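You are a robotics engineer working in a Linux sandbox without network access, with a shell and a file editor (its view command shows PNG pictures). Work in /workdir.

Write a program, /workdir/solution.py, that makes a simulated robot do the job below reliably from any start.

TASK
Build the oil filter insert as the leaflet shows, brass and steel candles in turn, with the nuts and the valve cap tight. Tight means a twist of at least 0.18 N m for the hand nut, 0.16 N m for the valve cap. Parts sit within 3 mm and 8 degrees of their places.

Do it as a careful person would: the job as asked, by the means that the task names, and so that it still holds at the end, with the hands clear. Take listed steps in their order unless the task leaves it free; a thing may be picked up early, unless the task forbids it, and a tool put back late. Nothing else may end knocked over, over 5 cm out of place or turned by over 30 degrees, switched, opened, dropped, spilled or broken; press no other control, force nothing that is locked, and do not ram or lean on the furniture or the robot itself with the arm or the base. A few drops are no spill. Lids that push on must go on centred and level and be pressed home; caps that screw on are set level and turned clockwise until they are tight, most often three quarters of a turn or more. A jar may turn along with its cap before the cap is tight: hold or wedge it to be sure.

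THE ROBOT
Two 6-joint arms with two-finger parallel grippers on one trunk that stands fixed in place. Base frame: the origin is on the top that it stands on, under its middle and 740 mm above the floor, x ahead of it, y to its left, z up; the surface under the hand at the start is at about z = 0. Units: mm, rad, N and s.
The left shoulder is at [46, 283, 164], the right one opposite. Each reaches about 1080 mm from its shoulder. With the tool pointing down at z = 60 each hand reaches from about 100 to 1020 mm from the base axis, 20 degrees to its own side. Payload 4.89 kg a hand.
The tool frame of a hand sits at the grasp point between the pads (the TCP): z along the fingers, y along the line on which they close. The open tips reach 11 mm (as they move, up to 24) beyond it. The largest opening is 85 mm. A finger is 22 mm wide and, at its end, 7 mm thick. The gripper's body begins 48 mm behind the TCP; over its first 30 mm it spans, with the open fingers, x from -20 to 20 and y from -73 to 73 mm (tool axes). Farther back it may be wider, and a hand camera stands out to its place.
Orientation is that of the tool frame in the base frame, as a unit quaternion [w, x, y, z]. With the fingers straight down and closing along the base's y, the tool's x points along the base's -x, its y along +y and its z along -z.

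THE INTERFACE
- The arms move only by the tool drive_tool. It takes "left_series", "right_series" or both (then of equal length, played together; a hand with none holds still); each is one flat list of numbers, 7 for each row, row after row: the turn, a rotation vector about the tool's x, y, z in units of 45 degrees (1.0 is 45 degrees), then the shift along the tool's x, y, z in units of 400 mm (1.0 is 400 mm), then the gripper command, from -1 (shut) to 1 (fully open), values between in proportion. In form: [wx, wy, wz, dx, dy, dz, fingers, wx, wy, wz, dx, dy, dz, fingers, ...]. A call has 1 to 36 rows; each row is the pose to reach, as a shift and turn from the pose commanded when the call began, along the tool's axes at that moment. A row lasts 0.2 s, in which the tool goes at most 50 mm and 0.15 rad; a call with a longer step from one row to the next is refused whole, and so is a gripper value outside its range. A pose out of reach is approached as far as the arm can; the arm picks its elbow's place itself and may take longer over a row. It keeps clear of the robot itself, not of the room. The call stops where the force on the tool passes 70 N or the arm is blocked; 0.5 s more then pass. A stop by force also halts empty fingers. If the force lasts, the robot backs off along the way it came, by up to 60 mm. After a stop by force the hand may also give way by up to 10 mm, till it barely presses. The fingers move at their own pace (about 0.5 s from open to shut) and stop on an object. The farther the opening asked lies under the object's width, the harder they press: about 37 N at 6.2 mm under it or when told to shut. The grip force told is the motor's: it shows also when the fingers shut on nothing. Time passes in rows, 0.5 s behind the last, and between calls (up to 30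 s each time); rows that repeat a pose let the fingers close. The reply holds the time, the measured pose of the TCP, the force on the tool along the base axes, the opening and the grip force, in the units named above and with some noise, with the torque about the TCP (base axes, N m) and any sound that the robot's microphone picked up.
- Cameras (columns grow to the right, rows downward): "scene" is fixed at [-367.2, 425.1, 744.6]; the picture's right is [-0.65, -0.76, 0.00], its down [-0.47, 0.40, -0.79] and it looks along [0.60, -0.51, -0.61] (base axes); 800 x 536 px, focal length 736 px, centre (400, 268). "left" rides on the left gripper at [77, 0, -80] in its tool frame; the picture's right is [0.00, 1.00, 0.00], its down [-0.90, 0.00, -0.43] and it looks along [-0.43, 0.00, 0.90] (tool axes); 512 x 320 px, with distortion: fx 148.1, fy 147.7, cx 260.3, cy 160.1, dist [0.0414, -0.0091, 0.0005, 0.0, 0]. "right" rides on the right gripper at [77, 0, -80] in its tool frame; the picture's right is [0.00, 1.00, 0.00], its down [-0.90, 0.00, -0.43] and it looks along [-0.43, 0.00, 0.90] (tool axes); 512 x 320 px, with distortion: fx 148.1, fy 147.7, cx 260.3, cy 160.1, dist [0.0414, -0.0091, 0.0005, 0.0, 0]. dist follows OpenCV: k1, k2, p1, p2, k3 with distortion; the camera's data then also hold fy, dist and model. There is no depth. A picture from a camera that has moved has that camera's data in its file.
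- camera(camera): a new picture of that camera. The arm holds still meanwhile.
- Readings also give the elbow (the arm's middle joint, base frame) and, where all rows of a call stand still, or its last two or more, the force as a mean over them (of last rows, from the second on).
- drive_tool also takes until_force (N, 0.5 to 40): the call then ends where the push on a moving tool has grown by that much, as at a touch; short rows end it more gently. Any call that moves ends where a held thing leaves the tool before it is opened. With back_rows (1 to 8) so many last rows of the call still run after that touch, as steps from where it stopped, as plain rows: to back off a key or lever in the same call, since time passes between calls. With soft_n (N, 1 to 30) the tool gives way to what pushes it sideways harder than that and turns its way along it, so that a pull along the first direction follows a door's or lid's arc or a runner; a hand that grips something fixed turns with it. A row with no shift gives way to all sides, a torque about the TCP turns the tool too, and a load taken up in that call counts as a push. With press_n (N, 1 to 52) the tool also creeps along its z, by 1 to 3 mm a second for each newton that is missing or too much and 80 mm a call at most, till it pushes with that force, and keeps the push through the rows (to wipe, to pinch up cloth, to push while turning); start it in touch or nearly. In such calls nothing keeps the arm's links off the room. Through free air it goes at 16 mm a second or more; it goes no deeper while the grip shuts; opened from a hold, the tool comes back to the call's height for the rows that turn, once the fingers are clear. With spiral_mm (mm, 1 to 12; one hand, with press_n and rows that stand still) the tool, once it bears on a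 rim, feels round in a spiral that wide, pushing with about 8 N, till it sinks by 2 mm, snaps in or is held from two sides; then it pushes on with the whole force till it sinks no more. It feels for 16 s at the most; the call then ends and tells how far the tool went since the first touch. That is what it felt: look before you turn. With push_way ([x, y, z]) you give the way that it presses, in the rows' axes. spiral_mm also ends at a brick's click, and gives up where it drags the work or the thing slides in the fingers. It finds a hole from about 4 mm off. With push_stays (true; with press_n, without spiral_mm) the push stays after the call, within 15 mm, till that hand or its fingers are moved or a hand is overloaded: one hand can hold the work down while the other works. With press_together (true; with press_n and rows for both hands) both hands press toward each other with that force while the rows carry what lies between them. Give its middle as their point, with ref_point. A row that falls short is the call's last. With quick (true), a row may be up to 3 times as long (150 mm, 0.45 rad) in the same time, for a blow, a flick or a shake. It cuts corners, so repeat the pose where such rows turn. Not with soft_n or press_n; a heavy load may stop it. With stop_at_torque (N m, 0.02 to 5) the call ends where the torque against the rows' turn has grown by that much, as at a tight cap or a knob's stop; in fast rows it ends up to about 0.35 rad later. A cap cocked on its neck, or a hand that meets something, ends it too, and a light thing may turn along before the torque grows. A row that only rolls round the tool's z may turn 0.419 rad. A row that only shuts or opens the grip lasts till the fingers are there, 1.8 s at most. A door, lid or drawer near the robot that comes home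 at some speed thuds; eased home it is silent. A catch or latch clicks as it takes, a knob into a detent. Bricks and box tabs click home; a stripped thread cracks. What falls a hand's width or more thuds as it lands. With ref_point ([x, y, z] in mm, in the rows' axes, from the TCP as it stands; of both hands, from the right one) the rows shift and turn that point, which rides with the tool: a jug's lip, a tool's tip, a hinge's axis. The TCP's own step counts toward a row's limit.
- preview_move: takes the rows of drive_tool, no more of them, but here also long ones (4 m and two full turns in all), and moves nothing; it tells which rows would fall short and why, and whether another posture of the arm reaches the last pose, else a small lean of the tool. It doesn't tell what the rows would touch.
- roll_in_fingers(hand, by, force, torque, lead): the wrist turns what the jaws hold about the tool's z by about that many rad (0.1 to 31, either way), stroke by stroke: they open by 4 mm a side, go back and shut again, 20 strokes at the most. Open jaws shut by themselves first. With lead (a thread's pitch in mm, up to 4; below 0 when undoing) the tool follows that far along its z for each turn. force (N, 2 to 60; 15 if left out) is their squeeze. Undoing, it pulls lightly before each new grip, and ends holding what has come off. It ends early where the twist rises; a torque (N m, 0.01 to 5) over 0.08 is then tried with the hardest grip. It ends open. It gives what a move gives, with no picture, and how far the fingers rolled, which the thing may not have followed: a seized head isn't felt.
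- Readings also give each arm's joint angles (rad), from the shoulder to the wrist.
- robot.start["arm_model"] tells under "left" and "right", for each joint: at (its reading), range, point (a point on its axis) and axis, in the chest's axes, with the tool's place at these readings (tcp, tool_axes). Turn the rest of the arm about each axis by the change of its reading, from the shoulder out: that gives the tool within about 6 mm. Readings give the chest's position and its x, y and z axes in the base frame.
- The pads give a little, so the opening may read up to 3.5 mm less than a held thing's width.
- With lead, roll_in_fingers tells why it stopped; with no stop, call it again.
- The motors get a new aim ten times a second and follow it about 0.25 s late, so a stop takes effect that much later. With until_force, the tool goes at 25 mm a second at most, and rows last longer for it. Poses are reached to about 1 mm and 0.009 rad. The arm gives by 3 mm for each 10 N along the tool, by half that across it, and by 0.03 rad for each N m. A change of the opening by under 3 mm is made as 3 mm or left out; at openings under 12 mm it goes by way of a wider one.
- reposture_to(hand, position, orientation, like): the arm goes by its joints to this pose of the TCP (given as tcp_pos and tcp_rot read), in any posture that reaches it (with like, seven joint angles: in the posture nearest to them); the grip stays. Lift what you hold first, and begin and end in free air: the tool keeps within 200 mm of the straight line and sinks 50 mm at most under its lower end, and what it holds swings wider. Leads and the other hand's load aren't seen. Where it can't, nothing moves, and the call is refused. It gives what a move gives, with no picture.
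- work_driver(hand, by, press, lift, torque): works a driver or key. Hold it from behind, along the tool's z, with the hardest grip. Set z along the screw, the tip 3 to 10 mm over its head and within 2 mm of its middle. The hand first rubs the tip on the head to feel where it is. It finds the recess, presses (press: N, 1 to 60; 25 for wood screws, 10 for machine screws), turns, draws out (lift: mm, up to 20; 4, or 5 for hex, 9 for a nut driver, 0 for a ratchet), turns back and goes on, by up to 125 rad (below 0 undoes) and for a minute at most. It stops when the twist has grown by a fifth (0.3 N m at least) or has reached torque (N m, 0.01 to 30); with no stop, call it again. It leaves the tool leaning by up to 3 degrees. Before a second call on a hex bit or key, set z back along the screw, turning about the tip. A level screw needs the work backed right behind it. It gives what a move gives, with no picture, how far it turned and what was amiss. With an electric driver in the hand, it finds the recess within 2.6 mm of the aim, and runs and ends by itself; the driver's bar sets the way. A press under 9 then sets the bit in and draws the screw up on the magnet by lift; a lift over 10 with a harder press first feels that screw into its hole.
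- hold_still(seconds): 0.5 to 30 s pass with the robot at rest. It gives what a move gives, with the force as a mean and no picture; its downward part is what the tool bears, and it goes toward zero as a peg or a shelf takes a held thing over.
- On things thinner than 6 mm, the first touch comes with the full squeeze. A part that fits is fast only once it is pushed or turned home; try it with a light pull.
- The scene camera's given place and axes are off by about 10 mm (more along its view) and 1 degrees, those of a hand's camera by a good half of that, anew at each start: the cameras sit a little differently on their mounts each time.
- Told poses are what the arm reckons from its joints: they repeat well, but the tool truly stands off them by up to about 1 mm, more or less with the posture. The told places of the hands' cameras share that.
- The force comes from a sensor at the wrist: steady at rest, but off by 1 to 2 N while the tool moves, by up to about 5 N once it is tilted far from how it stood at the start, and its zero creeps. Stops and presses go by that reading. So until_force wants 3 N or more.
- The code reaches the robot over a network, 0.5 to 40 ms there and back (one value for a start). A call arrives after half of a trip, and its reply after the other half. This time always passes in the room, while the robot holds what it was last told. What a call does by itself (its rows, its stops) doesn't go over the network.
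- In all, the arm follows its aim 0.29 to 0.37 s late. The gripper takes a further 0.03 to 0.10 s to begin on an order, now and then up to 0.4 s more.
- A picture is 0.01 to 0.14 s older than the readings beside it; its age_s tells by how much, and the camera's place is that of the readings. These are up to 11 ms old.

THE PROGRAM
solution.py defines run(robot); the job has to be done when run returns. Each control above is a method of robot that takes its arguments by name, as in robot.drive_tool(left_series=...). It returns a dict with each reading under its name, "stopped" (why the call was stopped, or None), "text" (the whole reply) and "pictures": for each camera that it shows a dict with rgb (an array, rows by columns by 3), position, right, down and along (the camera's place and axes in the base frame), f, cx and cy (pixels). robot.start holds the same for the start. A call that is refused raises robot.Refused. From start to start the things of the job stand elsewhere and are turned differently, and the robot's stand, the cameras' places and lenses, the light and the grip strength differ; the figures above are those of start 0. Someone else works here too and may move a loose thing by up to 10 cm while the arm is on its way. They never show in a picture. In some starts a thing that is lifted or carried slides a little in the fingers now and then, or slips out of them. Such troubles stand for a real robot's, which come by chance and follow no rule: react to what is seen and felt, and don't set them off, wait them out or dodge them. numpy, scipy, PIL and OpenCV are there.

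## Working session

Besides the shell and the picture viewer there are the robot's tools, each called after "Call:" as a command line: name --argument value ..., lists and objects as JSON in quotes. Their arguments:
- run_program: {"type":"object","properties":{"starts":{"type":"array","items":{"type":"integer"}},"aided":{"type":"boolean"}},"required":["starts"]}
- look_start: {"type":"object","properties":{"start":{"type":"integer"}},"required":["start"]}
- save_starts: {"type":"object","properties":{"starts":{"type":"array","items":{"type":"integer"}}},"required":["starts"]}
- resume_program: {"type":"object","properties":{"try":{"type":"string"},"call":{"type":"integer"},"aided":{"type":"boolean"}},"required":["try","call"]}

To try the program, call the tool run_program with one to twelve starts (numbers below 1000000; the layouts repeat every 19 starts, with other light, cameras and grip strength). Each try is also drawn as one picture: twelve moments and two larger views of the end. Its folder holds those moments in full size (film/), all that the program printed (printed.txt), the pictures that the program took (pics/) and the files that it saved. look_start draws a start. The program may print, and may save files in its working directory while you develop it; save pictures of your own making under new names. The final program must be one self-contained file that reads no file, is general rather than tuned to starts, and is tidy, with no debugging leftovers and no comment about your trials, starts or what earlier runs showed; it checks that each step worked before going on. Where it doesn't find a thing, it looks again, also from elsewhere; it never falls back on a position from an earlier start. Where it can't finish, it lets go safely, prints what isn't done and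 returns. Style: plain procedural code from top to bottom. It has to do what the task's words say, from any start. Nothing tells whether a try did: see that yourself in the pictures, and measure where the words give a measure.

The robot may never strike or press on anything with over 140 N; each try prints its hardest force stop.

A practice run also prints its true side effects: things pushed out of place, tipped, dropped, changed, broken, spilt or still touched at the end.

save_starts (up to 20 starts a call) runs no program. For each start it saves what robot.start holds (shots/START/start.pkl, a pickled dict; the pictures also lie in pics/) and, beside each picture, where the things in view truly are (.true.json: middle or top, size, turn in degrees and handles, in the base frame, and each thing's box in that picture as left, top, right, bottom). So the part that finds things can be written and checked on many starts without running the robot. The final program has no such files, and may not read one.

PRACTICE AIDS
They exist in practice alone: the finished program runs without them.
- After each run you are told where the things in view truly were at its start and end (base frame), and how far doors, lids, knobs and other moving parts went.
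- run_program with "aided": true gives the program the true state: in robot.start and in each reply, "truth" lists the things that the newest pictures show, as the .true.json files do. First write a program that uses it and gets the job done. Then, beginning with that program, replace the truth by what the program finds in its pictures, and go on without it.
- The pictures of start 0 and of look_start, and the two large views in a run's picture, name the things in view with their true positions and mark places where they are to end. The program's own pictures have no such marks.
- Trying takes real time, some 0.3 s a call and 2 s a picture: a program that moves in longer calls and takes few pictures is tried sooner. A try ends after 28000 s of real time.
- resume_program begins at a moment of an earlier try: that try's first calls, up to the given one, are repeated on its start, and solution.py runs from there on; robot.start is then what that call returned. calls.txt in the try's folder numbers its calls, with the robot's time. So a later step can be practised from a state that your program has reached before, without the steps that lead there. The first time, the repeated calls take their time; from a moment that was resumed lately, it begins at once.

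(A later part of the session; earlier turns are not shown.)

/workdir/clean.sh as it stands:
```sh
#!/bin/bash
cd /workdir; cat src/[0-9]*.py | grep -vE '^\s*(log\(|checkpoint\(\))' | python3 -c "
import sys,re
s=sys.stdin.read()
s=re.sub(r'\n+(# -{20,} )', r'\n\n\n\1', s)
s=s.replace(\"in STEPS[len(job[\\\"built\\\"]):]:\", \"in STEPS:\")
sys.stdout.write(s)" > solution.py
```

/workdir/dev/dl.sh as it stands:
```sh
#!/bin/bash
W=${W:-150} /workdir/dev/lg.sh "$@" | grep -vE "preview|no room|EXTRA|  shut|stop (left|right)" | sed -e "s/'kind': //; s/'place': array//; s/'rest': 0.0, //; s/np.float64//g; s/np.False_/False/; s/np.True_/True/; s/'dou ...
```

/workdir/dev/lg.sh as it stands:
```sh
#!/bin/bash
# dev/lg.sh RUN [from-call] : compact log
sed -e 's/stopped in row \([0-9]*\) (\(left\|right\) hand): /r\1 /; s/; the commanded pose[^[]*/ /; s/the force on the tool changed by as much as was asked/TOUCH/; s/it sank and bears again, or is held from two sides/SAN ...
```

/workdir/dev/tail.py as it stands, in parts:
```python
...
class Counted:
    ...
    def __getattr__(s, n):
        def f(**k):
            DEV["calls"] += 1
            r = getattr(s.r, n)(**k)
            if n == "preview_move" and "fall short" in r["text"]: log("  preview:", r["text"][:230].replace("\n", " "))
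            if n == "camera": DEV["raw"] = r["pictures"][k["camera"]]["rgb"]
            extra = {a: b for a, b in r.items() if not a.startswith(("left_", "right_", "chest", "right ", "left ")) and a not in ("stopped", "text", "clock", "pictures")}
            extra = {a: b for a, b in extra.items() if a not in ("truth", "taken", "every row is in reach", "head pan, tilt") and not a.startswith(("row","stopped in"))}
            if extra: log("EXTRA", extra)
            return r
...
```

```bash
cd /workdir; W=200 dev/dl.sh 049_start15 330 440 | grep -E "INJECT|rack|GONE|found|faint|stock|NUDGE|inspected|grasp|NO GRASP" | cut -c1-220;  W=250 dev/lg.sh 049_start15 380 400 | cut -c1-300 | grep -v preview
```

```text
[334] INJECT steel candle [(array([ 427., -161., 11.]), 92, 90)]
[348] rack 0.84 [ 476.2 -112.6] [-11.72 167.59]
[348] found steel candle [ 425.16 -165.26] 0.00 72.49 0.53
[348] stock: missing {}
[360] inspected {'steel candle', ([ 424.8 , -165.37]), 'way': (72.21), 'slope': 0.0, 'flipped': False, , 'in the way': False} 0.72
[362] grasp steel candle [ 222.4 -279.15] None left [-66.24 0. 0. ] 34.00 score 12.27 refused 0
[380] NO GRASP ['steel candle']
[381] NUDGE left [457.12 -95.65 43.02 -40.61 25. 0. ] [ 421.07 -208. 43.02 -40.61 25. 0. ]
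[399] rack 0.63 [ 477.75 -114.73] [-11.72 167.59]
[399] GONE {'washer', ([ 467. , -166.41]), 'rest': (14.0), 'way': None, 'slope': (0.0), 'flipped': False, , 'in the way': False} [ 474.03 -166.4
[399] found steel candle [ 389.14 -250.98] 0.00 57.64 0.49
[399] faint washer [ 497.51 -142.97] 0.00 None 0.29
[399] faint washer [ 463.86 -202.63] 0.00 None 0.28
[399] faint washer [ 477.97 -126.26] 14.00 None 0.26
[399] faint washer [ 482.73 -189.72] 14.00 None 0.26
[399] faint washer [ 458.48 -206.85] 14.00 None 0.23
[411] inspected {'washer', ([ 503.28, -137.2 ]), 'rest': (0.0), 'way': None, 'slope': (0.0), 'flipped': False, , 'in the way': False} 0.73
[411] stock: missing {}
[423] inspected {'steel candle', ([ 386.21, -249.18]), 'way': (61.54), 'slope': 0.0, 'flipped': False, , 'in the way': False} 0.67
[424] grasp steel candle [ 386.21 -249.18] 61.55 right [ 61.55 0. -30. ] 34.00 score -2.26 refused 0
[380] seated steel candle [ 285. -167.62 10. ] 0.77
[380] filter [-0.02 0.04 -0.38] 0.62
[380] == checkpoint cp6.pkl clock 573.90 real 685
[380] NO GRASP ['steel candle']
[381] NUDGE left [457.12 -95.65 43.02 -40.61 25. 0. ] [ 421.07 -208. 43.02 -40.61 25. 0. ]
[399] rack 0.63 [ 477.75 -114.73] [-11.72 167.59]
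[399] GONE {'kind': 'washer', 'place': array([ 467. , -166.41]), 'rest': np.float64(14.0), 'way': None, 'slope': np.float64(0.0), 'flipped': False, 'doubt': False, 'in the way': False} [ 474.03 -166.45] 0.20
[399] found steel candle [ 389.14 -250.98] 0.00 57.64 0.49
[399] faint washer [ 497.51 -142.97] 0.00 None 0.29
[399] faint washer [ 463.86 -202.63] 0.00 None 0.28
[399] faint washer [ 477.97 -126.26] 14.00 None 0.26
[399] faint washer [ 482.73 -189.72] 14.00 None 0.26
[399] faint washer [ 458.48 -206.85] 14.00 None 0.23
```

```bash
cd /workdir
./clean.sh; python3 -m py_compile solution.py && wc solution.py; grep -nE "log\(|checkpoint|truth|pickle|open\(|print\(" solution.py; awk 'length>125' solution.py | wc -l; awk '{print length}' solution.py | sort -n | tail -3
python3 - <<'E'
import ast,re
s=open('/workdir/solution.py').read(); t=ast.parse(s)
names=[n.name for n in t.body if isinstance(n,ast.FunctionDef)]
for n in t.body:
    if isinstance(n,ast.Assign):
        for x in n.targets:
            names+= [e.id for e in ast.walk(x) if isinstance(e,ast.Name)]
used=[n.id for n in ast.walk(t) if isinstance(n,ast.Name) and isinstance(n.ctx,ast.Load)]
print('unused', [n for n in names if n not in used])
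import builtins
for f in ast.walk(t):
    if isinstance(f,ast.FunctionDef):
        st={n.id for n in ast.walk(f) if isinstance(n,ast.Name) and isinstance(n.ctx,ast.Store)}|{a.arg for a in f.args.args}
        ld={n.id for n in ast.walk(f) if isinstance(n,ast.Name) and isinstance(n.ctx,ast.Load)}
        u=st-ld-{'_'}
        if u: print(f.name,'unused local',u)
allst={n.id for n in ast.walk(t) if isinstance(n,ast.Name) and isinstance(n.ctx,ast.Store)}|{a.arg for a in ast.walk(t) if isinstance(a,ast.arg)}|{f.name for f in ast.walk(t) if isinstance(f,ast.FunctionDef)}
print('undefined', set(used)-allst-set(dir(builtins)))
E
```

```text
 1896 12709 95549 solution.py
136:        colours = np.log(sample(rgb, pixels)[sample(view["free"], pixels) > 0.99] + 8)
186:    r, g, b = (np.log(rgb[..., k] + 8) for k in range(3))
1886:        print("Not done: %s. Not in place: %s." % (trouble, left_over or "nothing"))
1888:        print("The filter insert is built; its nuts and cap are tight.")
7
127
128
128
unused ['run']
base_outline unused local {'view'}
filter_outline unused local {'view'}
undefined {'lru_cache', 'least_squares', 'cv2', 'refusal', 'product', 'Rotation', 'np', 'islice'}
```

```bash
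cd /workdir; cat src/20_camera.py src/30_base.py
```

```text
# ---------------------------------------------------------------- pictures

def make_view(hand, picture, width):
    """Turn a hand camera's picture into a view: the tool's pose, the lens, and the pixels that the gripper leaves free."""
    u, _, vt = np.linalg.svd(np.array([picture["right"], picture["down"], picture["along"]], float).T)
    view = {"hand": hand, "tool": (tool_pose(hand)[0], u @ vt @ CAMERA_AXES.T), "width": width,
            "lens": (picture["f"], picture.get("fy", picture["f"]), picture["cx"], picture["cy"]),
            "dist": picture.get("dist", [0] * 5)}
    mask_gripper(view, picture["rgb"].shape[:2])
    develop(view, picture["rgb"].astype(np.float32))
    return view


def develop(view, rgb):
    """Give a view its colours, balanced on the table in the camera's first pictures, and its tones for finding edges."""
    casts = camera_casts[view["hand"]]
    if len(casts) < 7:
        spots = np.insert(make_grid((330, 0), (180, 400), 8).reshape(-1, 2), 2, 0, axis=1)
        pixels = project(view, spots)
        colours = np.log(sample(rgb, pixels)[sample(view["free"], pixels) > 0.99] + 8)
        if len(colours) > 100:
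            casts.append(np.median(colours - colours[:, 1:2], 0))
    gain = TINT - np.median(casts or [TINT], 0)
    balanced = (cv2.GaussianBlur(rgb, (0, 0), 0.6) + 8) * np.exp(gain - gain.min()) - 8
    view["rgb"] = balanced.clip(0, 255).round().astype(np.uint8)
    view["tone"] = cv2.GaussianBlur(16 * np.sqrt(rgb + 10), (0, 0), 0.5)


def mask_gripper(view, size):
    free = np.zeros(size, np.uint8)
    free[3:-3, 3:-3] = 1
    place, axes = view["tool"]
    for box in gripper_boxes(view["width"]):
        corners = project(view, place + box @ axes.T)
        cv2.fillConvexPoly(free, cv2.convexHull(np.clip(corners, -2000, 2000).round().astype(np.int32)), 0)
    view["free"] = cv2.erode(free, np.ones((3, 3), np.uint8)).astype(np.float32)


def eye(view):
    """The camera's true place and axes: its usual mounting on the tool, corrected by the calibration."""
    tool, tool_axes = view["tool"]
    place, axes = tool + tool_axes @ CAMERA_AT, tool_axes @ CAMERA_AXES
    shift = view.get("trial", calibration[view["hand"]])
    return place + axes @ shift[:3], axes @ cv2.Rodrigues(shift[3:] / 100)[0]


def project(view, points):
    place, axes = eye(view)
    q = (points - place) @ axes
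    depth = np.maximum(q[..., 2], 1.0)
    x, y = q[..., 0] / depth, q[..., 1] / depth
    k1, k2, p1, p2, k3 = view["dist"]
    fx, fy, cx, cy = view["lens"]
    r2 = np.minimum(x * x + y * y, 4.5)
    gain = 1 + r2 * (k1 + r2 * (k2 + r2 * k3))
    return np.stack([fx * (x * gain + 2 * p1 * x * y + p2 * (r2 + 2 * x * x)) + cx,
                     fy * (y * gain + p1 * (r2 + 2 * y * y) + 2 * p2 * x * y) + cy], -1)


def sample(image, pixels, how=cv2.INTER_LINEAR):
    """Image values at a list or a grid of pixels; zero outside the image."""
    grid = np.clip(pixels, -99, 9999).astype(np.float32)
    if grid.ndim == 2:
        return cv2.remap(image, grid[:, None], None, how)[:, 0]
    return cv2.remap(image, grid, None, how)


def colour_shares(rgb):
    """How red, yellow, wooden, green and blue each pixel is, from 0 to 1, and how light, as a logarithm."""
    r, g, b = (np.log(rgb[..., k] + 8) for k in range(3))
    return {"red": ramp(r - g, 0.4, 0.7), "yellow": ramp(g - b, 0.2, 0.5) * ramp(r - g, -0.1, 0.05),
            "wood": ramp(g - b, 0.1, 0.22) * ramp(g - b, 0.65, 0.5) * ramp(r - g, 0.04, 0.13) * ramp(r - g, 0.45, 0.35),
            "green": ramp(np.minimum(g - r, g - b), 0.04, 0.14), "blue": ramp(b - r, 0.08, 0.24) * ramp(b - g, 0.02, 0.1),
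            "light": (r + g) / 2 - 4.5}


# ---------------------------------------------------------------- fitting outlines to edges

def circle(centre, radius, count, axes=np.eye(3)):
    """Points of a circle and their tangents, side by side in one array."""
    angle = np.arange(count) * 2 * np.pi / count
    cos, sin = np.cos(angle)[:, None], np.sin(angle)[:, None]
    return np.hstack([centre + radius * (cos * axes[:, 0] + sin * axes[:, 1]), cos * axes[:, 1] - sin * axes[:, 0]])


def hidden(points, place, solids):
    """Which points lie behind one of the upright cylinders (x, y, radius, foot, top), seen from a place."""
    behind = np.zeros(len(points), bool)
    ray = place - points
    for x, y, radius, foot, top in solids:
        first = np.maximum((foot - points[:, 2]) / ray[:, 2], 0)
        last = (top - points[:, 2]) / ray[:, 2]
        start = points[:, :2] - (x, y)
        nearest = np.clip(-(start * ray[:, :2]).sum(1) / (ray[:, :2] ** 2).sum(1).clip(1e-9), first, last)
        behind |= (last > first) & (np.hypot(*(start + nearest[:, None] * ray[:, :2]).T) < radius)
    return behind


def find_edges(view, pixels, normals, reach):
    """For each pixel: how far along its normal the best edge lies, and how strong that edge is."""
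    steps = np.arange(-reach - 0.75, reach + 0.76, 0.25)
    line = pixels[:, None] + steps[:, None] * normals[:, None]
    aside = 0.8 * normals[:, None, ::-1] * (-1, 1)
    strips = [sample(view["tone"], line + k * aside, cv2.INTER_CUBIC) for k in (-1, 0, 1)]
    tone = sum(strips) / 3
    slope = np.linalg.norm(tone[:, 4:] - tone[:, :-4], axis=2)
    steps = steps[2:-2]
    rows = np.arange(len(pixels))
    best = np.argmax(slope[:, 1:-1] * np.exp(-0.5 * (steps[1:-1] / reach) ** 2), 1) + 1
    before, peak, after = slope[rows, best - 1], slope[rows, best], slope[rows, best + 1]
    offset = steps[best] + 0.25 * np.clip(0.5 * (before - after) / np.minimum(before - 2 * peak + after, -1e-6), -1, 1)
    across = np.linalg.norm(strips[2][rows, best + 2] - strips[0][rows, best + 2], axis=1) / 1.6
    return offset, peak - across


def fit(views, outline, start, spread, reaches=(3, 2, 1.5, 1.2), solids=()):
    """Move the numbers in start until outline(numbers, view) lies on the edges in the views.

    outline gives points with tangents and a weight for each; spread says how far each number may be off.
    Returns the numbers and the share of the visible outline that found its edge.
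    """
    start, spread = np.array(start, float), np.array(spread, float)
    numbers = start.copy()
    loose = np.nonzero(spread)[0]
    stiffness = np.diag((0.5 / spread[loose]) ** 2)
    support = 0.0
    for reach in reaches:
        slopes, offsets, strengths, weights = [], [], [], []
        for view in views:
            line, weight = outline(numbers, view)
            pixels = project(view, line[:, :3])
            tangents = project(view, line[:, :3] + 0.1 * line[:, 3:]) - pixels
            normals = tangents[:, ::-1] * (-1, 1) / np.linalg.norm(tangents, axis=1, keepdims=True).clip(1e-9)
            weight = weight * (sample(view["free"], pixels) > 0.99) * ~hidden(line[:, :3], eye(view)[0], solids)
            offset, strength = find_edges(view, pixels, normals, reach)
            columns = []
            for k in loose:
                moved = outline(numbers + 0.01 * np.eye(len(numbers))[k], view)[0]
                columns.append(((project(view, moved[:, :3]) - pixels) * normals).sum(1) / 0.01)
            slopes.append(np.stack(columns, 1))
            offsets.append(offset)
            strengths.append(strength)
            weights.append(weight)
        slope, offset, strength, weight = map(np.concatenate, (slopes, offsets, strengths, weights))
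        step = np.zeros(len(loose))
        for k in range(8):
            trust = weight * ramp(strength, 2, 14) / (1 + ((offset - slope @ step) / (reach * max(0.2, 0.6 - 0.1 * k))) ** 2)
            step = np.linalg.solve(slope.T @ (slope * trust[:, None]) + stiffness,
                                   slope.T @ (trust * offset) + stiffness @ (start - numbers)[loose])
        numbers[loose] += step
        support = (weight * ramp(strength, 1.5, 5.5) * (abs(offset - slope @ step) < 0.6)).sum() / max(weight.sum(), 12)
    return numbers, support


# ---------------------------------------------------------------- top-down maps

def make_grid(middle, half, cell):
    xs, ys = (np.arange(m - h, m + h + 0.01, cell) for m, h in zip(middle, np.broadcast_to(half, 2)))
    return np.stack(np.meshgrid(xs, ys, indexing="ij"), -1)


def level_maps(views, grid, height):
    """Lay the views on the level plane at this height and average them.

    Only what truly lies at this height agrees between views. Gives the edge directions (as cosine and sine
    of twice their angle), the lightness and the colour shares.
    """
    cell = grid[1, 0, 0] - grid[0, 0, 0]
    names = ("cos", "sin", "light", "red", "yellow", "wood", "green", "blue")
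    total = {name: np.zeros((2, *grid.shape[:2]), np.float32) for name in names}
    for view in views:
        place = eye(view)[0]
        inside = [np.nonzero(abs(axis - at) < 1.5 * (place[2] - height))[0]
                  for axis, at in ((grid[:, 0, 0], place[0]), (grid[0, :, 1], place[1]))]
        if min(map(len, inside)) < 5:
            continue
        window = tuple(slice(index[0], index[-1] + 1) for index in inside)
        points = np.dstack([grid[window], np.full(grid[window].shape[:2], height)]).astype(np.float32)
        pixels = project(view, points)
        distance = np.linalg.norm(points - place, axis=2)
        weight = (sample(view["free"], pixels) > 0.99) * (200 / distance) ** 2 * ((place[2] - height) / distance) ** 2
        tone, rgb = sample(view["tone"], pixels, cv2.INTER_CUBIC), sample(view["rgb"], pixels).astype(np.float32)
        dx, dy = cv2.Scharr(tone, -1, 0, 1) / 32, cv2.Scharr(tone, -1, 1, 0) / 32
        xx, yy, xy = (dx * dx).sum(2), (dy * dy).sum(2), (dx * dy).sum(2)
        scale = xx + yy + (7 * cell * view["lens"][0] / distance) ** 2
        # Glare bleaches a colour, so it hardly counts for the colour shares.
        unbleached = 0.05 + 0.95 * ramp(rgb[..., 1], 254, 235)
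        for name, value in {"cos": (xx - yy) / scale, "sin": 2 * xy / scale, **colour_shares(rgb)}.items():
            share = weight if name in names[:3] else weight * unbleached
            total[name][0][window] += value * share
            total[name][1][window] += share
    return {"cell": cell, **{name: value / (seen + 0.01) for name, (value, seen) in total.items()}}


def ring_score(maps, radius):
    """For each cell: how well a circle of this radius round it lies on edges."""
    half = int(radius / maps["cell"]) + 3
    x, y = np.mgrid[-half:half + 1, -half:half + 1] * maps["cell"]
    ring = np.exp(-0.5 * ((np.hypot(x, y) - radius) / (0.6 * maps["cell"])) ** 2)
    twice = 2 * np.arctan2(y, x)
    return sum(cv2.filter2D(maps[name], -1, (ring * wave(twice) / ring.sum()).astype(np.float32),
                            borderType=cv2.BORDER_CONSTANT) for name, wave in (("cos", np.cos), ("sin", np.sin)))


def band_mean(maps, name, inner, outer):
    """For each cell: the mean of a map between two radii round it."""
    half = int(outer / maps["cell"]) + 1
    radius = np.hypot(*np.mgrid[-half:half + 1, -half:half + 1]) * maps["cell"]
    band = ((radius >= inner) & (radius <= outer)).astype(np.float32)
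    return cv2.filter2D(maps[name], -1, band / band.sum(), borderType=cv2.BORDER_REPLICATE)


def best_cell(score, grid):
    index = np.unravel_index(np.argmax(score), score.shape)
    return grid[index], float(score[index])

# ---------------------------------------------------------------- the base and the cameras' calibration

def on_ring(pose, degrees):
    """The place on the ring of studs and sockets that lies so far round from the first stud."""
    return pose[:2] + RING * heading(pose[2] + degrees)


def base_outline(pose, view=None):
    """The base's rim, socket rims and stud tops; pose is x, y and the yaw of a stud."""
    rings = [circle(np.r_[pose[:2], DECK], RIM, 100), circle(np.r_[pose[:2], DECK], 13.4, 24)]
    for degrees in range(0, 360, 40):
        if degrees % 120:
            rings.append(circle(np.r_[on_ring(pose, degrees), DECK], 11.25, 24))
        else:
            rings.append(circle(np.r_[on_ring(pose, degrees), STUD_TOP], 2.85, 14))
    line = np.vstack(rings)
    return line, np.ones(len(line))


def pattern_yaw(score, grid, middle, radius, places):
    """The yaw, from 0 to 120, at which holes at these angles on a ring round the middle score best."""
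    yaws = np.arange(0, 120, 1.0)
    spots = middle + radius * np.moveaxis(heading(yaws[:, None] + places), 0, -1)
    cells = (spots - grid[0, 0]) / (grid[1, 0, 0] - grid[0, 0, 0])
    return yaws, sample(score, cells[..., ::-1]).mean(1)


def spot_base(views, middle, half):
    """The empty base's pose within a window of the table, and how well it fits."""
    grid = make_grid(middle, np.add(half, RIM + 5), 1.5)
    maps = level_maps(views, grid, DECK)
    place, _ = best_cell(ring_score(maps, RIM) + 2 * band_mean(maps, "green", 0, RIM), grid)
    yaws, score = pattern_yaw(ring_score(maps, 11.25), grid, place, RING, np.array([40, 80, 160, 200, 280, 320]))
    return fit(views, base_outline, np.r_[place, yaws[np.argmax(score)]], (9, 9, 9), (4, 3, 2, 1.5))


def calibrate(views, rough):
    """Find a hand camera's true mounting from views of the base at several yaws and heights."""
    hand = views[0]["hand"]

    def outline(numbers, view):
        view["trial"] = numbers[3:]
        return base_outline(numbers[:3])

    singles = [spot_base([view], rough, 40)[0] for view in views]
    for pose in singles:
        pose[2] = singles[0][2] + (pose[2] - singles[0][2] + 60) % 120 - 60
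    spots = [project(view, base_outline(pose)[0][:, :3]) for view, pose in zip(views, singles)]

    def misses(numbers):
        gaps = [project(view, outline(numbers, view)[0][:, :3]) - spot for view, spot in zip(views, spots)]
        return np.r_[np.ravel(gaps), numbers[3:] * (1, 1, 1, 6, 6, 6)]

    numbers = least_squares(misses, np.r_[np.median(singles, 0), calibration[hand]], loss="soft_l1").x
    numbers, support = fit(views, outline, numbers, (9, 9, 9, 9, 9, 9, 2, 2, 2), (4, 3, 2, 2, 1.5, 1.2, 1.2))
    calibration[hand] = numbers[3:]
    for view in views:
        del view["trial"]
    return numbers[:3], support
```

Call:
run_program --starts '[102,103,104,105,106,107,108,109,110,111]'

```text
start 102: the program ran to its end; ended at 995 s after 599 calls; force stops 0; side effects: none; picture: runs/051_start102/film.png
truly, at the start (base frame, mm): filter base middle [333.0, -28.0, 63.0], turned -95.0 degrees; magnet core middle [210.0, -47.0, 35.0], turned 121.0 degrees; brass filter candle middle [200.0, 75.0, 50.0], turned -69.0 degrees; steel filter candle middle [190.0, -104.0, 50.0], turned -84.0 degrees; brass filter candle middle [272.0, 84.0, 50.0], turned -71.0 degrees; steel filter candle middle [271.0, -141.0, 50.0], turned -59.0 degrees; brass filter candle middle [354.0, 126.0, 50.0], turned -94.0 degrees; steel filter candle middle [432.0, -154.0, 50.0], turned -105.0 degrees; spacer tube middle [509.0, 167.0, 39.0], turned -60.0 degrees; thick washer middle [478.0, 44.0, 16.0], turned -91.0 degrees; spacer tube middle [421.0, 163.0, 39.0], turned -75.0 degrees; thick washer middle [478.0, -11.0, 16.0], turned -91.0 degrees; spacer tube middle [344.0, 166.0, 39.0], turned -74.0 degrees; thick washer middle [477.0, -66.0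, 16.0], turned -91.0 degrees; filter top plate middle [207.0, -296.0, 17.0], turned -75.0 degrees; valve poppet middle [326.0, 391.0, 8.0], turned -108.0 degrees
truly, at the end (base frame, mm): filter base middle [332.0, -28.0, 63.0], turned -96.0 degrees; brass filter candle middle [337.0, -83.0, 59.0], turned 0.0 degrees; steel filter candle middle [278.0, -42.0, 59.0], turned -32.0 degrees; brass filter candle middle [282.0, -3.0, 59.0], turned -39.0 degrees; steel filter candle middle [371.0, -68.0, 59.0], turned -127.0 degrees; brass filter candle middle [379.0, 4.0, 59.0], turned -136.0 degrees; steel filter candle middle [347.0, 26.0, 59.0], turned -151.0 degrees; thick washer middle [387.0, -33.0, 108.0], turned -179.0 degrees; filter top plate middle [332.0, -28.0, 117.0], turned -96.0 degrees; valve spring middle [332.0, -28.0, 132.0], turned -125.0 degrees; hand nut middle [388.0, -33.0, 117.0], turned 59.0 degrees; hand nut middle [300.0, -73.0, 117.0], turned -106.0 degrees; hand nut middle [309.0, 23.0, 117.0], turned -119.0 degrees; valve cap middle [332.0, -28.0, 135.0], turned 58.0 degrees
The filter insert is built; its nuts and cap are tight.

start 103: the program ran to its end; ended at 1171 s after 688 calls; force stops 0; side effects: none; picture: runs/051_start103/film.png
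truly, at the start (base frame, mm): filter base middle [283.0, -122.0, 63.0], turned -92.0 degrees; magnet core middle [447.0, -296.0, 35.0], turned 61.0 degrees; brass filter candle middle [237.0, -4.0, 50.0], turned -111.0 degrees; steel filter candle middle [240.0, -259.0, 50.0], turned -122.0 degrees; brass filter candle middle [301.0, 20.0, 50.0], turned -71.0 degrees; steel filter candle middle [304.0, -250.0, 50.0], turned -69.0 degrees; brass filter candle middle [299.0, 65.0, 50.0], turned -65.0 degrees; steel filter candle middle [317.0, -300.0, 50.0], turned -94.0 degrees; spacer tube middle [391.0, 96.0, 39.0], turned -97.0 degrees; thick washer middle [414.0, -106.0, 16.0], turned -83.0 degrees; spacer tube middle [453.0, 133.0, 39.0], turned -71.0 degrees; thick washer middle [420.0, -161.0, 16.0], turned -83.0 degrees; spacer tube middle [366.0, 220.0, 39.0], turned -80.0 degrees; thick washer middle [427.0, -215.0, 16.0], turned -83.0 degrees; filter top plate middle [261.0, -429.0, 17.0], turned 117.0 degrees; valve poppet middle [291.0, 135.0, 8.0], turned -2.0 degrees
truly, at the end (base frame, mm): filter base middle [283.0, -122.0, 63.0], turned -92.0 degrees; brass filter candle middle [231.0, -100.0, 59.0], turned -161.0 degrees; steel filter candle middle [295.0, -67.0, 59.0], turned -88.0 degrees; brass filter candle middle [327.0, -88.0, 59.0], turned 135.0 degrees; steel filter candle middle [324.0, -159.0, 59.0], turned 25.0 degrees; brass filter candle middle [290.0, -177.0, 59.0], turned -22.0 degrees; steel filter candle middle [229.0, -139.0, 59.0], turned -76.0 degrees; filter top plate middle [283.0, -121.0, 117.0], turned 147.0 degrees; valve spring middle [283.0, -121.0, 132.0], turned 143.0 degrees; hand nut middle [257.0, -72.0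, 117.0], turned 1.0 degrees; hand nut middle [253.0, -169.0, 117.0], turned -169.0 degrees; hand nut middle [339.0, -124.0, 117.0], turned -8.0 degrees; valve cap middle [283.0, -121.0, 135.0], turned -110.0 degrees
The filter insert is built; its nuts and cap are tight.

start 104: the program ran to its end; ended at 1245 s after 762 calls; force stops 0; side effects: none; picture: runs/051_start104/film.png
truly, at the start (base frame, mm): filter base middle [330.0, -14.0, 63.0], turned -97.0 degrees; magnet core middle [322.0, -291.0, 35.0], turned -40.0 degrees; brass filter candle middle [188.0, 108.0, 50.0], turned -73.0 degrees; steel filter candle middle [310.0, -202.0, 50.0], turned -77.0 degrees; brass filter candle middle [280.0, 117.0, 50.0], turned -92.0 degrees; steel filter candle middle [226.0, -152.0, 50.0], turned -60.0 degrees; brass filter candle middle [295.0, 165.0, 50.0], turned -68.0 degrees; steel filter candle middle [421.0, -183.0, 50.0], turned -81.0 degrees; spacer tube middle [393.0, 95.0, 39.0], turned -98.0 degrees; thick washer middle [465.0, 30.0, 16.0], turned -90.0 degrees; spacer tube middle [489.0, 131.0, 39.0], turned -77.0 degrees; thick washer middle [465.0, -25.0, 16.0], turned -90.0 degrees; spacer tube middle [449.0, 300.0, 39.0], turned -89.0 degrees; thick washer middle [465.0, -80.0, 16.0], turned -90.0 degrees; filter top plate middle [187.0, -273.0, 17.0], turned -86.0 degrees; valve poppet middle [238.0, 222.0, 8.0], turned 123.0 degrees
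truly, at the end (base frame, mm): filter base middle [330.0, -14.0, 63.0], turned -98.0 degrees; brass filter candle middle [281.0, 13.0, 59.0], turned -58.0 degrees; steel filter candle middle [368.0, -55.0, 59.0], turned 39.0 degrees; brass filter candle middle [332.0, -70.0, 59.0], turned -43.0 degrees; steel filter candle middle [347.0, 39.0, 59.0], turned -130.0 degrees; brass filter candle middle [378.0, 16.0, 59.0], turned 125.0 degrees; steel filter candle middle [276.0, -26.0, 59.0], turned -33.0 degrees; thick washer middle [309.0, 37.0, 108.0], turned -85.0 degrees; filter top plate middle [331.0, -14.0, 117.0], turned -98.0 degrees; hand nut middle [309.0, 38.0, 117.0], turned -62.0 degrees; hand nut middle [386.0, -21.0, 117.0], turned 126.0 degrees; hand nut middle [296.0, -58.0, 117.0], turned 144.0 degrees; valve cap middle [331.0, -14.0, 135.0], turned 113.0 degrees
The filter insert is built; its nuts and cap are tight.

start 105: the program ran to its end; ended at 1285 s after 797 calls; force stops 0; side effects: none; picture: runs/051_start105/film.png
truly, at the start (base frame, mm): filter base middle [180.0, -121.0, 63.0], turned 90.0 degrees; magnet core middle [323.0, -69.0, 35.0], turned -42.0 degrees; brass filter candle middle [271.0, 53.0, 50.0], turned -84.0 degrees; steel filter candle middle [236.0, -249.0, 50.0], turned -52.0 degrees; brass filter candle middle [404.0, -96.0, 50.0], turned -80.0 degrees; steel filter candle middle [309.0, -224.0, 50.0], turned -111.0 degrees; brass filter candle middle [313.0, 73.0, 50.0], turned -119.0 degrees; steel filter candle middle [356.0, -240.0, 50.0], turned -75.0 degrees; spacer tube middle [342.0, -3.0, 39.0], turned -110.0 degrees; thick washer middle [469.0, -68.0, 16.0], turned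 -90.0 degrees; spacer tube middle [437.0, 124.0, 39.0], turned -66.0 degrees; thick washer middle [469.0, -123.0, 16.0], turned -90.0 degrees; spacer tube middle [376.0, 244.0, 39.0], turned -118.0 degrees; thick washer middle [470.0, -178.0, 16.0], turned -90.0 degrees; filter top plate middle [244.0, -493.0, 17.0], turned 66.0 degrees; valve poppet middle [241.0, 136.0, 8.0], turned 102.0 degrees
truly, at the end (base frame, mm): filter base middle [180.0, -120.0, 63.0], turned 90.0 degrees; steel filter candle middle [137.0, -84.0, 59.0], turned -55.0 degrees; brass filter candle middle [170.0, -65.0, 59.0], turned -79.0 degrees; steel filter candle middle [233.0, -102.0, 59.0], turned 145.0 degrees; brass filter candle middle [137.0, -156.0, 59.0], turned -175.0 degrees; steel filter candle middle [169.0, -175.0, 59.0], turned -48.0 degrees; thick washer middle [207.0, -72.0, 108.0], turned 25.0 degrees; thick washer middle [207.0, -169.0, 108.0], turned -77.0 degrees; filter top plate middle [179.0, -120.0, 117.0], turned 90.0 degrees; hand nut middle [208.0, -72.0, 117.0], turned -111.0 degrees; hand nut middle [124.0, -120.0, 117.0], turned 131.0 degrees; hand nut middle [208.0, -169.0, 117.0], turned -50.0 degrees; valve cap middle [179.0, -120.0, 135.0], turned 139.0 degrees
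The filter insert is built; its nuts and cap are tight.

start 106: the program ran to its end; ended at 1237 s after 784 calls; force stops 0; side effects: none; picture: runs/051_start106/film.png
truly, at the start (base frame, mm): filter base middle [284.0, -74.0, 63.0], turned -96.0 degrees; magnet core middle [474.0, -228.0, 35.0], turned 81.0 degrees; brass filter candle middle [258.0, 48.0, 50.0], turned -102.0 degrees; steel filter candle middle [264.0, -213.0, 50.0], turned -55.0 degrees; brass filter candle middle [330.0, 40.0, 50.0], turned -93.0 degrees; steel filter candle middle [345.0, -209.0, 50.0], turned -67.0 degrees; brass filter candle middle [400.0, 67.0, 50.0], turned -79.0 degrees; steel filter candle middle [400.0, -140.0, 50.0], turned -107.0 degrees; spacer tube middle [358.0, 171.0, 39.0], turned -77.0 degrees; thick washer middle [461.0, 7.0, 16.0], turned -88.0 degrees; spacer tube middle [498.0, 180.0, 39.0], turned -106.0 degrees; thick washer middle [463.0, -48.0, 16.0], turned -88.0 degrees; spacer tube middle [424.0, 125.0, 39.0], turned -100.0 degrees; thick washer middle [466.0, -103.0, 16.0], turned -88.0 degrees; filter top plate middle [320.0, -353.0, 17.0], turned -161.0 degrees; valve poppet middle [511.0, 124.0, 8.0], turned 115.0 degrees
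truly, at the end (base frame, mm): filter base middle [284.0, -74.0, 63.0], turned -97.0 degrees; brass filter candle middle [287.0, -130.0, 59.0], turned -33.0 degrees; steel filter candle middle [322.0, -114.0, 59.0], turned -44.0 degrees; brass filter candle middle [234.0, -48.0, 59.0], turned 96.0 degrees; steel filter candle middle [300.0, -20.0, 59.0], turned -119.0 degrees; brass filter candle middle [330.0, -43.0, 59.0], turned -22.0 degrees; steel filter candle middle [229.0, -86.0, 59.0], turned -117.0 degrees; filter top plate middle [284.0, -73.0, 117.0], turned 143.0 degrees; hand nut middle [261.0, -22.0, 117.0], turned 25.0 degrees; hand nut middle [339.0, -80.0, 117.0], turned -135.0 degrees; hand nut middle [250.0, -118.0, 117.0], turned -20.0 degrees; valve cap middle [284.0, -73.0, 135.0], turned -41.0 degrees
The filter insert is built; its nuts and cap are tight.

start 107: the program ran to its end; ended at 1262 s after 733 calls; force stops 0; side effects: none; picture: runs/051_start107/film.png
truly, at the start (base frame, mm): filter base middle [326.0, -136.0, 63.0], turned -80.0 degrees; magnet core middle [434.0, -371.0, 35.0], turned -179.0 degrees; brass filter candle middle [144.0, -33.0, 50.0], turned -90.0 degrees; steel filter candle middle [240.0, -275.0, 50.0], turned -92.0 degrees; brass filter candle middle [310.0, 7.0, 50.0], turned -110.0 degrees; steel filter candle middle [344.0, -295.0, 50.0], turned -94.0 degrees; brass filter candle middle [396.0, -7.0, 50.0], turned -97.0 degrees; steel filter candle middle [305.0, -253.0, 50.0], turned -91.0 degrees; spacer tube middle [410.0, 66.0, 39.0], turned -88.0 degrees; thick washer middle [466.0, -104.0, 16.0], turned -87.0 degrees; spacer tube middle [341.0, 66.0, 39.0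], turned -66.0 degrees; thick washer middle [469.0, -159.0, 16.0], turned -87.0 degrees; spacer tube middle [403.0, 198.0, 39.0], turned -70.0 degrees; thick washer middle [472.0, -214.0, 16.0], turned -87.0 degrees; filter top plate middle [242.0, -441.0, 17.0], turned 65.0 degrees; valve poppet middle [505.0, 15.0, 8.0], turned -140.0 degrees
truly, at the end (base frame, mm): filter base middle [325.0, -136.0, 63.0], turned -80.0 degrees; brass filter candle middle [345.0, -189.0, 59.0], turned 39.0 degrees; steel filter candle middle [374.0, -164.0, 59.0], turned -168.0 degrees; brass filter candle middle [271.0, -127.0, 59.0], turned 10.0 degrees; steel filter candle middle [326.0, -80.0, 59.0], turned -38.0 degrees; brass filter candle middle [362.0, -93.0, 59.0], turned 146.0 degrees; steel filter candle middle [277.0, -164.0, 59.0], turned -52.0 degrees; thick washer middle [289.0, -93.0, 108.0], turned -50.0 degrees; filter top plate middle [325.0, -136.0, 117.0], turned 40.0 degrees; hand nut middle [381.0, -126.0, 117.0], turned -114.0 degrees; hand nut middle [307.0, -189.0, 117.0], turned 74.0 degrees; hand nut middle [289.0, -93.0, 117.0], turned 90.0 degrees; valve cap middle [325.0, -136.0, 135.0], turned 109.0 degrees
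The filter insert is built; its nuts and cap are tight.

start 108: the program ran to its end; ended at 1165 s after 717 calls; force stops 0; side effects: none; picture: runs/051_start108/film.png
truly, at the start (base frame, mm): filter base middle [320.0, 73.0, 63.0], turned 94.0 degrees; magnet core middle [468.0, -126.0, 35.0], turned -119.0 degrees; brass filter candle middle [222.0, 227.0, 50.0], turned -67.0 degrees; steel filter candle middle [144.0, -5.0, 50.0], turned -109.0 degrees; brass filter candle middle [352.0, 246.0, 50.0], turned -100.0 degrees; steel filter candle middle [290.0, -63.0, 50.0], turned -106.0 degrees; brass filter candle middle [401.0, 215.0, 50.0], turned -72.0 degrees; steel filter candle middle [404.0, -86.0, 50.0], turned -85.0 degrees; spacer tube middle [340.0, 190.0, 39.0], turned -58.0 degrees; thick washer middle [465.0, 130.0, 16.0], turned -90.0 degrees; spacer tube middle [458.0, 362.0, 39.0], turned -79.0 degrees; thick washer middle [465.0, 75.0, 16.0], turned -90.0 degrees; spacer tube middle [557.0, 365.0, 39.0], turned -97.0 degrees; thick washer middle [465.0, 20.0, 16.0], turned -90.0 degrees; filter top plate middle [194.0, -217.0, 17.0], turned -47.0 degrees; valve spring middle [91.0, 208.0, 10.0], turned 79.0 degrees
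truly, at the end (base frame, mm): filter base middle [319.0, 73.0, 63.0], turned 94.0 degrees; brass filter candle middle [373.0, 57.0, 59.0], turned 101.0 degrees; steel filter candle middle [274.0, 106.0, 59.0], turned 134.0 degrees; brass filter candle middle [279.0, 34.0, 59.0], turned 61.0 degrees; steel filter candle middle [313.0, 18.0, 59.0], turned -130.0 degrees; brass filter candle middle [306.0, 127.0, 59.0], turned -101.0 degrees; steel filter candle middle [370.0, 95.0, 59.0], turned 33.0 degrees; thick washer middle [343.0, 123.0, 108.0], turned -109.0 degrees; spacer tube middle [263.0, 69.0, 61.0], turned -101.0 degrees; thick washer middle [350.0, 26.0, 108.0], turned 164.0 degrees; filter top plate middle [318.0, 73.0, 117.0], turned -26.0 degrees; hand nut middle [350.0, 26.0, 117.0], turned 28.0 degrees; hand nut middle [344.0, 123.0, 117.0], turned 128.0 degrees; hand nut middle [263.0, 69.0, 117.0], turned 82.0 degrees; valve cap middle [318.0, 73.0, 135.0], turned -51.0 degrees
The filter insert is built; its nuts and cap are tight.

start 109: the program ran to its end; ended at 1458 s after 822 calls; force stops 0; side effects: none; picture: runs/051_start109/film.png
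truly, at the start (base frame, mm): filter base middle [223.0, -145.0, 63.0], turned -92.0 degrees; magnet core middle [166.0, -251.0, 35.0], turned 1.0 degrees; brass filter candle middle [230.0, -23.0, 50.0], turned -68.0 degrees; steel filter candle middle [330.0, -187.0, 50.0], turned -106.0 degrees; brass filter candle middle [377.0, -87.0, 50.0], turned -107.0 degrees; steel filter candle middle [300.0, -257.0, 50.0], turned -83.0 degrees; brass filter candle middle [319.0, 49.0, 50.0], turned -83.0 degrees; steel filter candle middle [401.0, -235.0, 50.0], turned -91.0 degrees; spacer tube middle [489.0, -11.0, 39.0], turned -92.0 degrees; thick washer middle [474.0, -132.0, 16.0], turned -89.0 degrees; spacer tube middle [370.0, 124.0, 39.0], turned -90.0 degrees; thick washer middle [475.0, -187.0, 16.0], turned -89.0 degrees; spacer tube middle [426.0, 121.0, 39.0], turned -114.0 degrees; thick washer middle [475.0, -242.0, 16.0], turned -89.0 degrees; filter top plate middle [241.0, -479.0, 17.0], turned 153.0 degrees; valve poppet middle [92.0, 191.0, 8.0], turned 19.0 degrees
truly, at the end (base frame, mm): filter base middle [222.0, -146.0, 63.0], turned -93.0 degrees; brass filter candle middle [267.0, -112.0, 59.0], turned 158.0 degrees; steel filter candle middle [168.0, -163.0, 59.0], turned -90.0 degrees; brass filter candle middle [170.0, -124.0, 59.0], turned -51.0 degrees; steel filter candle middle [263.0, -184.0, 59.0], turned -27.0 degrees; brass filter candle middle [229.0, -201.0, 59.0], turned -19.0 degrees; steel filter candle middle [235.0, -91.0, 59.0], turned -129.0 degrees; thick washer middle [191.0, -193.0, 108.0], turned 43.0 degrees; spacer tube middle [278.0, -149.0, 61.0], turned 141.0 degrees; filter top plate middle [222.0,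 -146.0, 117.0], turned 147.0 degrees; valve spring middle [222.0, -147.0, 132.0], turned -14.0 degrees; hand nut middle [196.0, -96.0, 117.0], turned 40.0 degrees; hand nut middle [278.0, -148.0, 117.0], turned 164.0 degrees; hand nut middle [192.0, -193.0, 117.0], turned -100.0 degrees; valve cap middle [222.0, -146.0, 135.0], turned 88.0 degrees
The filter insert is built; its nuts and cap are tight.

start 110: the program ran to its end; ended at 1244 s after 784 calls; force stops 0; side effects: none; picture: runs/051_start110/film.png
truly, at the start (base frame, mm): filter base middle [336.0, -148.0, 63.0], turned -90.0 degrees; magnet core middle [455.0, -357.0, 35.0], turned 25.0 degrees; brass filter candle middle [264.0, -44.0, 50.0], turned -86.0 degrees; steel filter candle middle [222.0, -279.0, 50.0], turned -107.0 degrees; brass filter candle middle [294.0, 16.0, 50.0], turned -118.0 degrees; steel filter candle middle [227.0, -155.0, 50.0], turned -95.0 degrees; brass filter candle middle [324.0, -36.0, 50.0], turned -79.0 degrees; steel filter candle middle [312.0, -288.0, 50.0], turned -101.0 degrees; spacer tube middle [344.0, 132.0, 39.0], turned -69.0 degrees; thick washer middle [467.0, -56.0, 16.0], turned -90.0 degrees; spacer tube middle [383.0, 172.0, 39.0], turned -108.0 degrees; thick washer middle [467.0, -111.0, 16.0], turned -90.0 degrees; spacer tube middle [292.0, 187.0, 39.0], turned -127.0 degrees; thick washer middle [467.0, -166.0, 16.0], turned -90.0 degrees; filter top plate middle [287.0, -433.0, 17.0], turned -89.0 degrees; valve poppet middle [224.0, -4.0, 8.0], turned -26.0 degrees
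truly, at the end (base frame, mm): filter base middle [335.0, -147.0, 63.0], turned -89.0 degrees; brass filter candle middle [283.0, -129.0, 59.0], turned -58.0 degrees; steel filter candle middle [379.0, -182.0, 59.0], turned 169.0 degrees; brass filter candle middle [378.0, -110.0, 59.0], turned -137.0 degrees; steel filter candle middle [345.0, -92.0, 59.0], turned -147.0 degrees; brass filter candle middle [346.0, -202.0, 59.0], turned 17.0 degrees; steel filter candle middle [284.0, -167.0, 59.0], turned -125.0 degrees; thick washer middle [306.0, -99.0, 108.0], turned 95.0 degrees; filter top plate middle [336.0, -148.0, 117.0], turned 31.0 degrees; hand nut middle [307.0, -100.0, 117.0], turned -48.0 degrees; hand nut middle [391.0, -146.0, 117.0], turned 147.0 degrees; hand nut middle [308.0, -196.0, 117.0], turned -128.0 degrees; valve cap middle [336.0, -148.0, 135.0], turned -114.0 degrees
The filter insert is built; its nuts and cap are tight.

start 111: the program ran to its end; ended at 1031 s after 610 calls; force stops 0; side effects: none; picture: runs/051_start111/film.png
truly, at the start (base frame, mm): filter base middle [277.0, -76.0, 63.0], turned 6.0 degrees; magnet core middle [479.0, -235.0, 35.0], turned -31.0 degrees; brass filter candle middle [186.0, 59.0, 50.0], turned -89.0 degrees; steel filter candle middle [165.0, -189.0, 50.0], turned -88.0 degrees; brass filter candle middle [283.0, 82.0, 50.0], turned -66.0 degrees; steel filter candle middle [262.0, -202.0, 50.0], turned -95.0 degrees; brass filter candle middle [401.0, 65.0, 50.0], turned -109.0 degrees; steel filter candle middle [375.0, -221.0, 50.0], turned -94.0 degrees; spacer tube middle [457.0, 115.0, 39.0], turned -72.0 degrees; thick washer middle [467.0, -24.0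, 16.0], turned -94.0 degrees; spacer tube middle [507.0, 160.0, 39.0], turned -107.0 degrees; thick washer middle [464.0, -79.0, 16.0], turned -94.0 degrees; spacer tube middle [458.0, 261.0, 39.0], turned -57.0 degrees; thick washer middle [460.0, -134.0, 16.0], turned -94.0 degrees; filter top plate middle [298.0, -361.0, 17.0], turned 115.0 degrees; valve poppet middle [408.0, 114.0, 8.0], turned 120.0 degrees
truly, at the end (base frame, mm): filter base middle [276.0, -76.0, 63.0], turned 5.0 degrees; brass filter candle middle [330.0, -61.0, 59.0], turned -24.0 degrees; steel filter candle middle [308.0, -30.0, 59.0], turned -87.0 degrees; brass filter candle middle [262.0, -130.0, 59.0], turned 54.0 degrees; steel filter candle middle [220.0, -72.0, 59.0], turned -87.0 degrees; brass filter candle middle [237.0, -37.0, 59.0], turned -165.0 degrees; steel filter candle middle [300.0, -127.0, 59.0], turned -64.0 degrees; thick washer middle [272.0, -20.0, 108.0], turned -89.0 degrees; thick washer middle [327.0, -99.0, 108.0], turned -40.0 degrees; filter top plate middle [276.0, -76.0, 117.0], turned 126.0 degrees; hand nut middle [327.0, -100.0, 117.0], turned -55.0 degrees; hand nut middle [271.0, -21.0, 117.0], turned -47.0 degrees; hand nut middle [231.0, -109.0, 117.0], turned 142.0 degrees; valve cap middle [276.0, -76.0, 135.0], turned -104.0 degrees
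The filter insert is built; its nuts and cap are tight.
```

```bash
cd /workdir; cmp solution.py runs/051_start111/solution.py && echo "solution.py is the file that ran"; rm -rf /tmp/src_051; cp -r src /tmp/src_051; cp solution.py /tmp/solution_051.py; ls runs/051_start102 runs/051_start102/film; tail -n 12 runs/051_start102/calls.txt; python3 -c "
from PIL import Image; print(Image.open('runs/051_start102/film.png').size)"; cat dev/mont.py
```

```text
solution.py is the file that ran
runs/051_start102:
calls.txt
film
film.png
pics
printed.txt
solution.py

runs/051_start102/film:
00_0s.png
01_42s.png
02_70s.png
03_141s.png
04_179s.png
05_250s.png
06_312s.png
07_439s.png
08_545s.png
09_752s.png
10_880s.png
11_995s.png
588 979.0 s drive_tool
589 980.6 s drive_tool
590 981.6 s drive_tool
591 982.6 s drive_tool
592 983.6 s drive_tool
593 984.7 s drive_tool
594 985.7 s drive_tool
595 986.7 s drive_tool
596 988.1 s drive_tool
597 989.2 s drive_tool
598 989.2 s camera
599 995.5 s drive_tool
(1280, 1000)
import sys, cv2, numpy as np, glob, os
run=sys.argv[1]; out=sys.argv[2]; names=sys.argv[3:]
ims=[]
for n in names:
    f=glob.glob(f"runs/{run}/pics/{int(n):03d}_*.png")[0]
    im=cv2.imread(f); im=cv2.resize(im,None,fx=1.25,fy=1.25,interpolation=cv2.INTER_CUBIC)
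    cv2.putText(im,os.path.basename(f),(5,15),0,0.5,(255,255,255),1); ims.append(im)
while len(ims)%2: ims.append(ims[0]*0)
cv2.imwrite(out,np.vstack([np.hstack(ims[i:i+2]) for i in range(0,len(ims),2)]))
```

View /workdir/runs/051_start109/film.png

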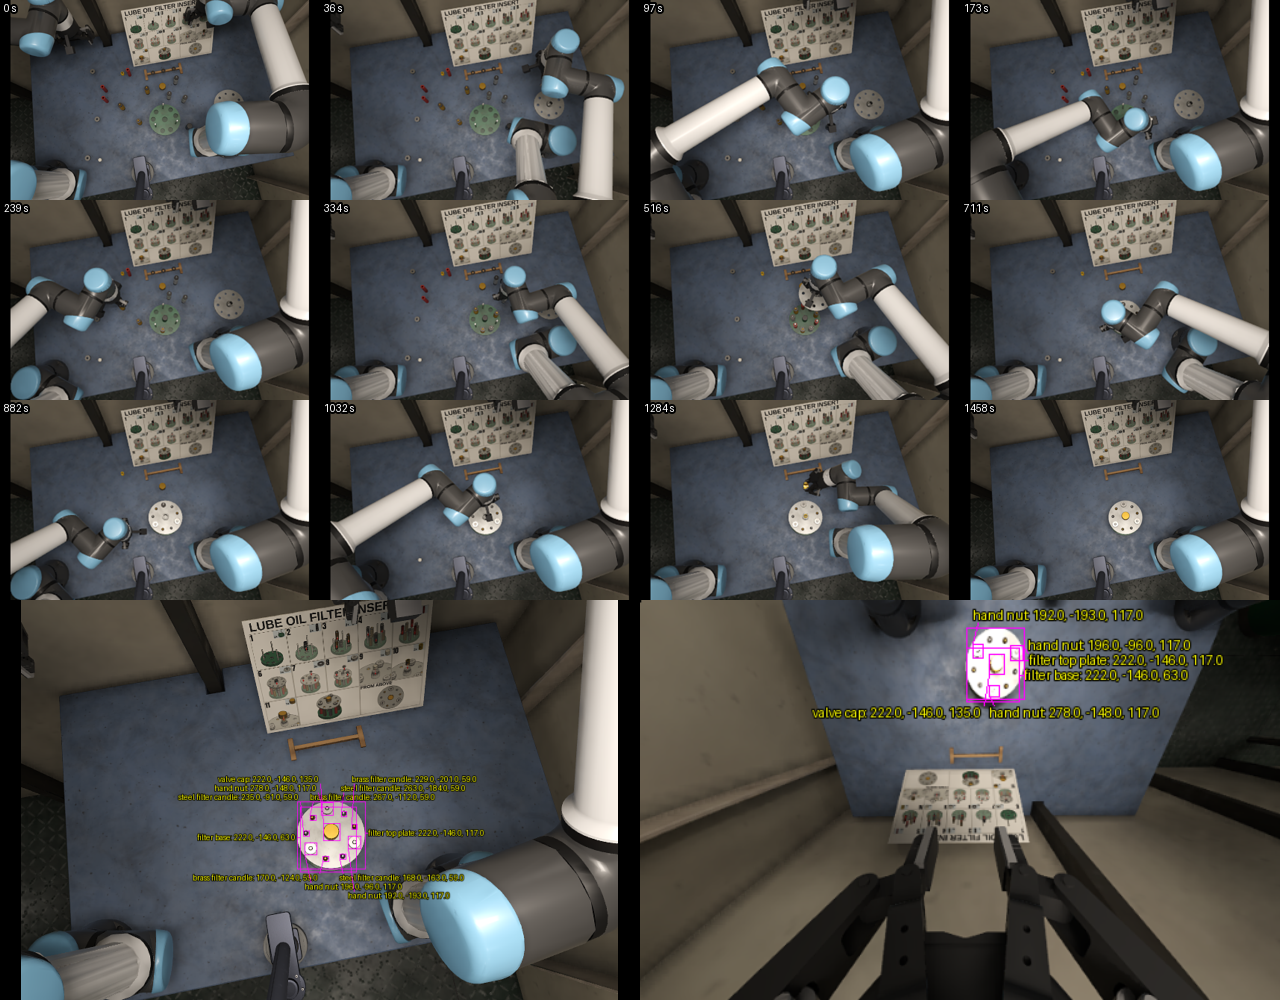

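```bash
cd /workdir; python3 - <<'E'
import glob, cv2, numpy as np, re
ims=[]
for s in range(102,112):
    f=sorted(glob.glob(f'runs/051_start{s}/film/*.png'))[-1]
    im=cv2.imread(f); im=cv2.resize(im,(480,int(480*im.shape[0]/im.shape[1])),interpolation=cv2.INTER_AREA)
    cv2.putText(im,str(s),(5,20),0,0.7,(255,255,255),2); ims.append(im)
ims+= [ims[0]*0]*2
cv2.imwrite('/tmp/ends.png',np.vstack([np.hstack(ims[i:i+3]) for i in range(0,12,3)]))
for s in range(102,112):
    calls=[l.split() for l in open(f'runs/051_start{s}/calls.txt') if l[0].isdigit()]
    seq=''.join({'camera':'c','preview_move':'p','drive_tool':'d'}.get(c[3],'?') for c in calls)
    rounds=[(m.start()+1, seq[:m.start()].count('c')+1, m.group().count('c')) for m in re.finditer(r'(p+d+c){3,}',seq)]
    print(s,len(seq),seq.count('c'),'look-rounds (call, first pic, pics):',rounds)
E
ls runs/051_start103/pics | head -8
```

```text
102 599 114 look-rounds (call, first pic, pics): [(3, 1, 7), (25, 8, 12), (62, 20, 6)]
103 688 133 look-rounds (call, first pic, pics): [(3, 1, 7), (25, 8, 12), (62, 20, 5), (289, 76, 5), (600, 117, 9)]
104 762 129 look-rounds (call, first pic, pics): [(3, 1, 7), (25, 8, 12), (62, 20, 5), (273, 73, 5), (308, 81, 5)]
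105 797 130 look-rounds (call, first pic, pics): [(3, 1, 7), (25, 8, 12), (62, 20, 6), (145, 42, 5), (168, 48, 5)]
106 784 137 look-rounds (call, first pic, pics): [(3, 1, 7), (25, 8, 12), (62, 20, 5), (108, 32, 5), (521, 104, 5), (541, 110, 10)]
107 733 142 look-rounds (call, first pic, pics): [(3, 1, 7), (25, 8, 12), (62, 20, 5), (275, 74, 6), (304, 81, 5), (532, 114, 5), (685, 135, 5)]
108 717 126 look-rounds (call, first pic, pics): [(3, 1, 7), (25, 8, 12), (62, 20, 6), (605, 105, 5), (648, 115, 5)]
109 822 165 look-rounds (call, first pic, pics): [(3, 1, 7), (25, 8, 12), (62, 20, 6), (510, 105, 5), (617, 118, 5), (635, 123, 9), (706, 142, 9), (747, 152, 5), (774, 158, 5)]
110 784 129 look-rounds (call, first pic, pics): [(3, 1, 7), (25, 8, 12), (62, 20, 5), (89, 27, 5), (298, 80, 6)]
111 610 114 look-rounds (call, first pic, pics): [(3, 1, 7), (25, 8, 12), (62, 20, 5)]
000_left.json
000_left.png
000_right.json
000_right.png
000_scene.json
000_scene.png
006_left.json
006_left.png
```

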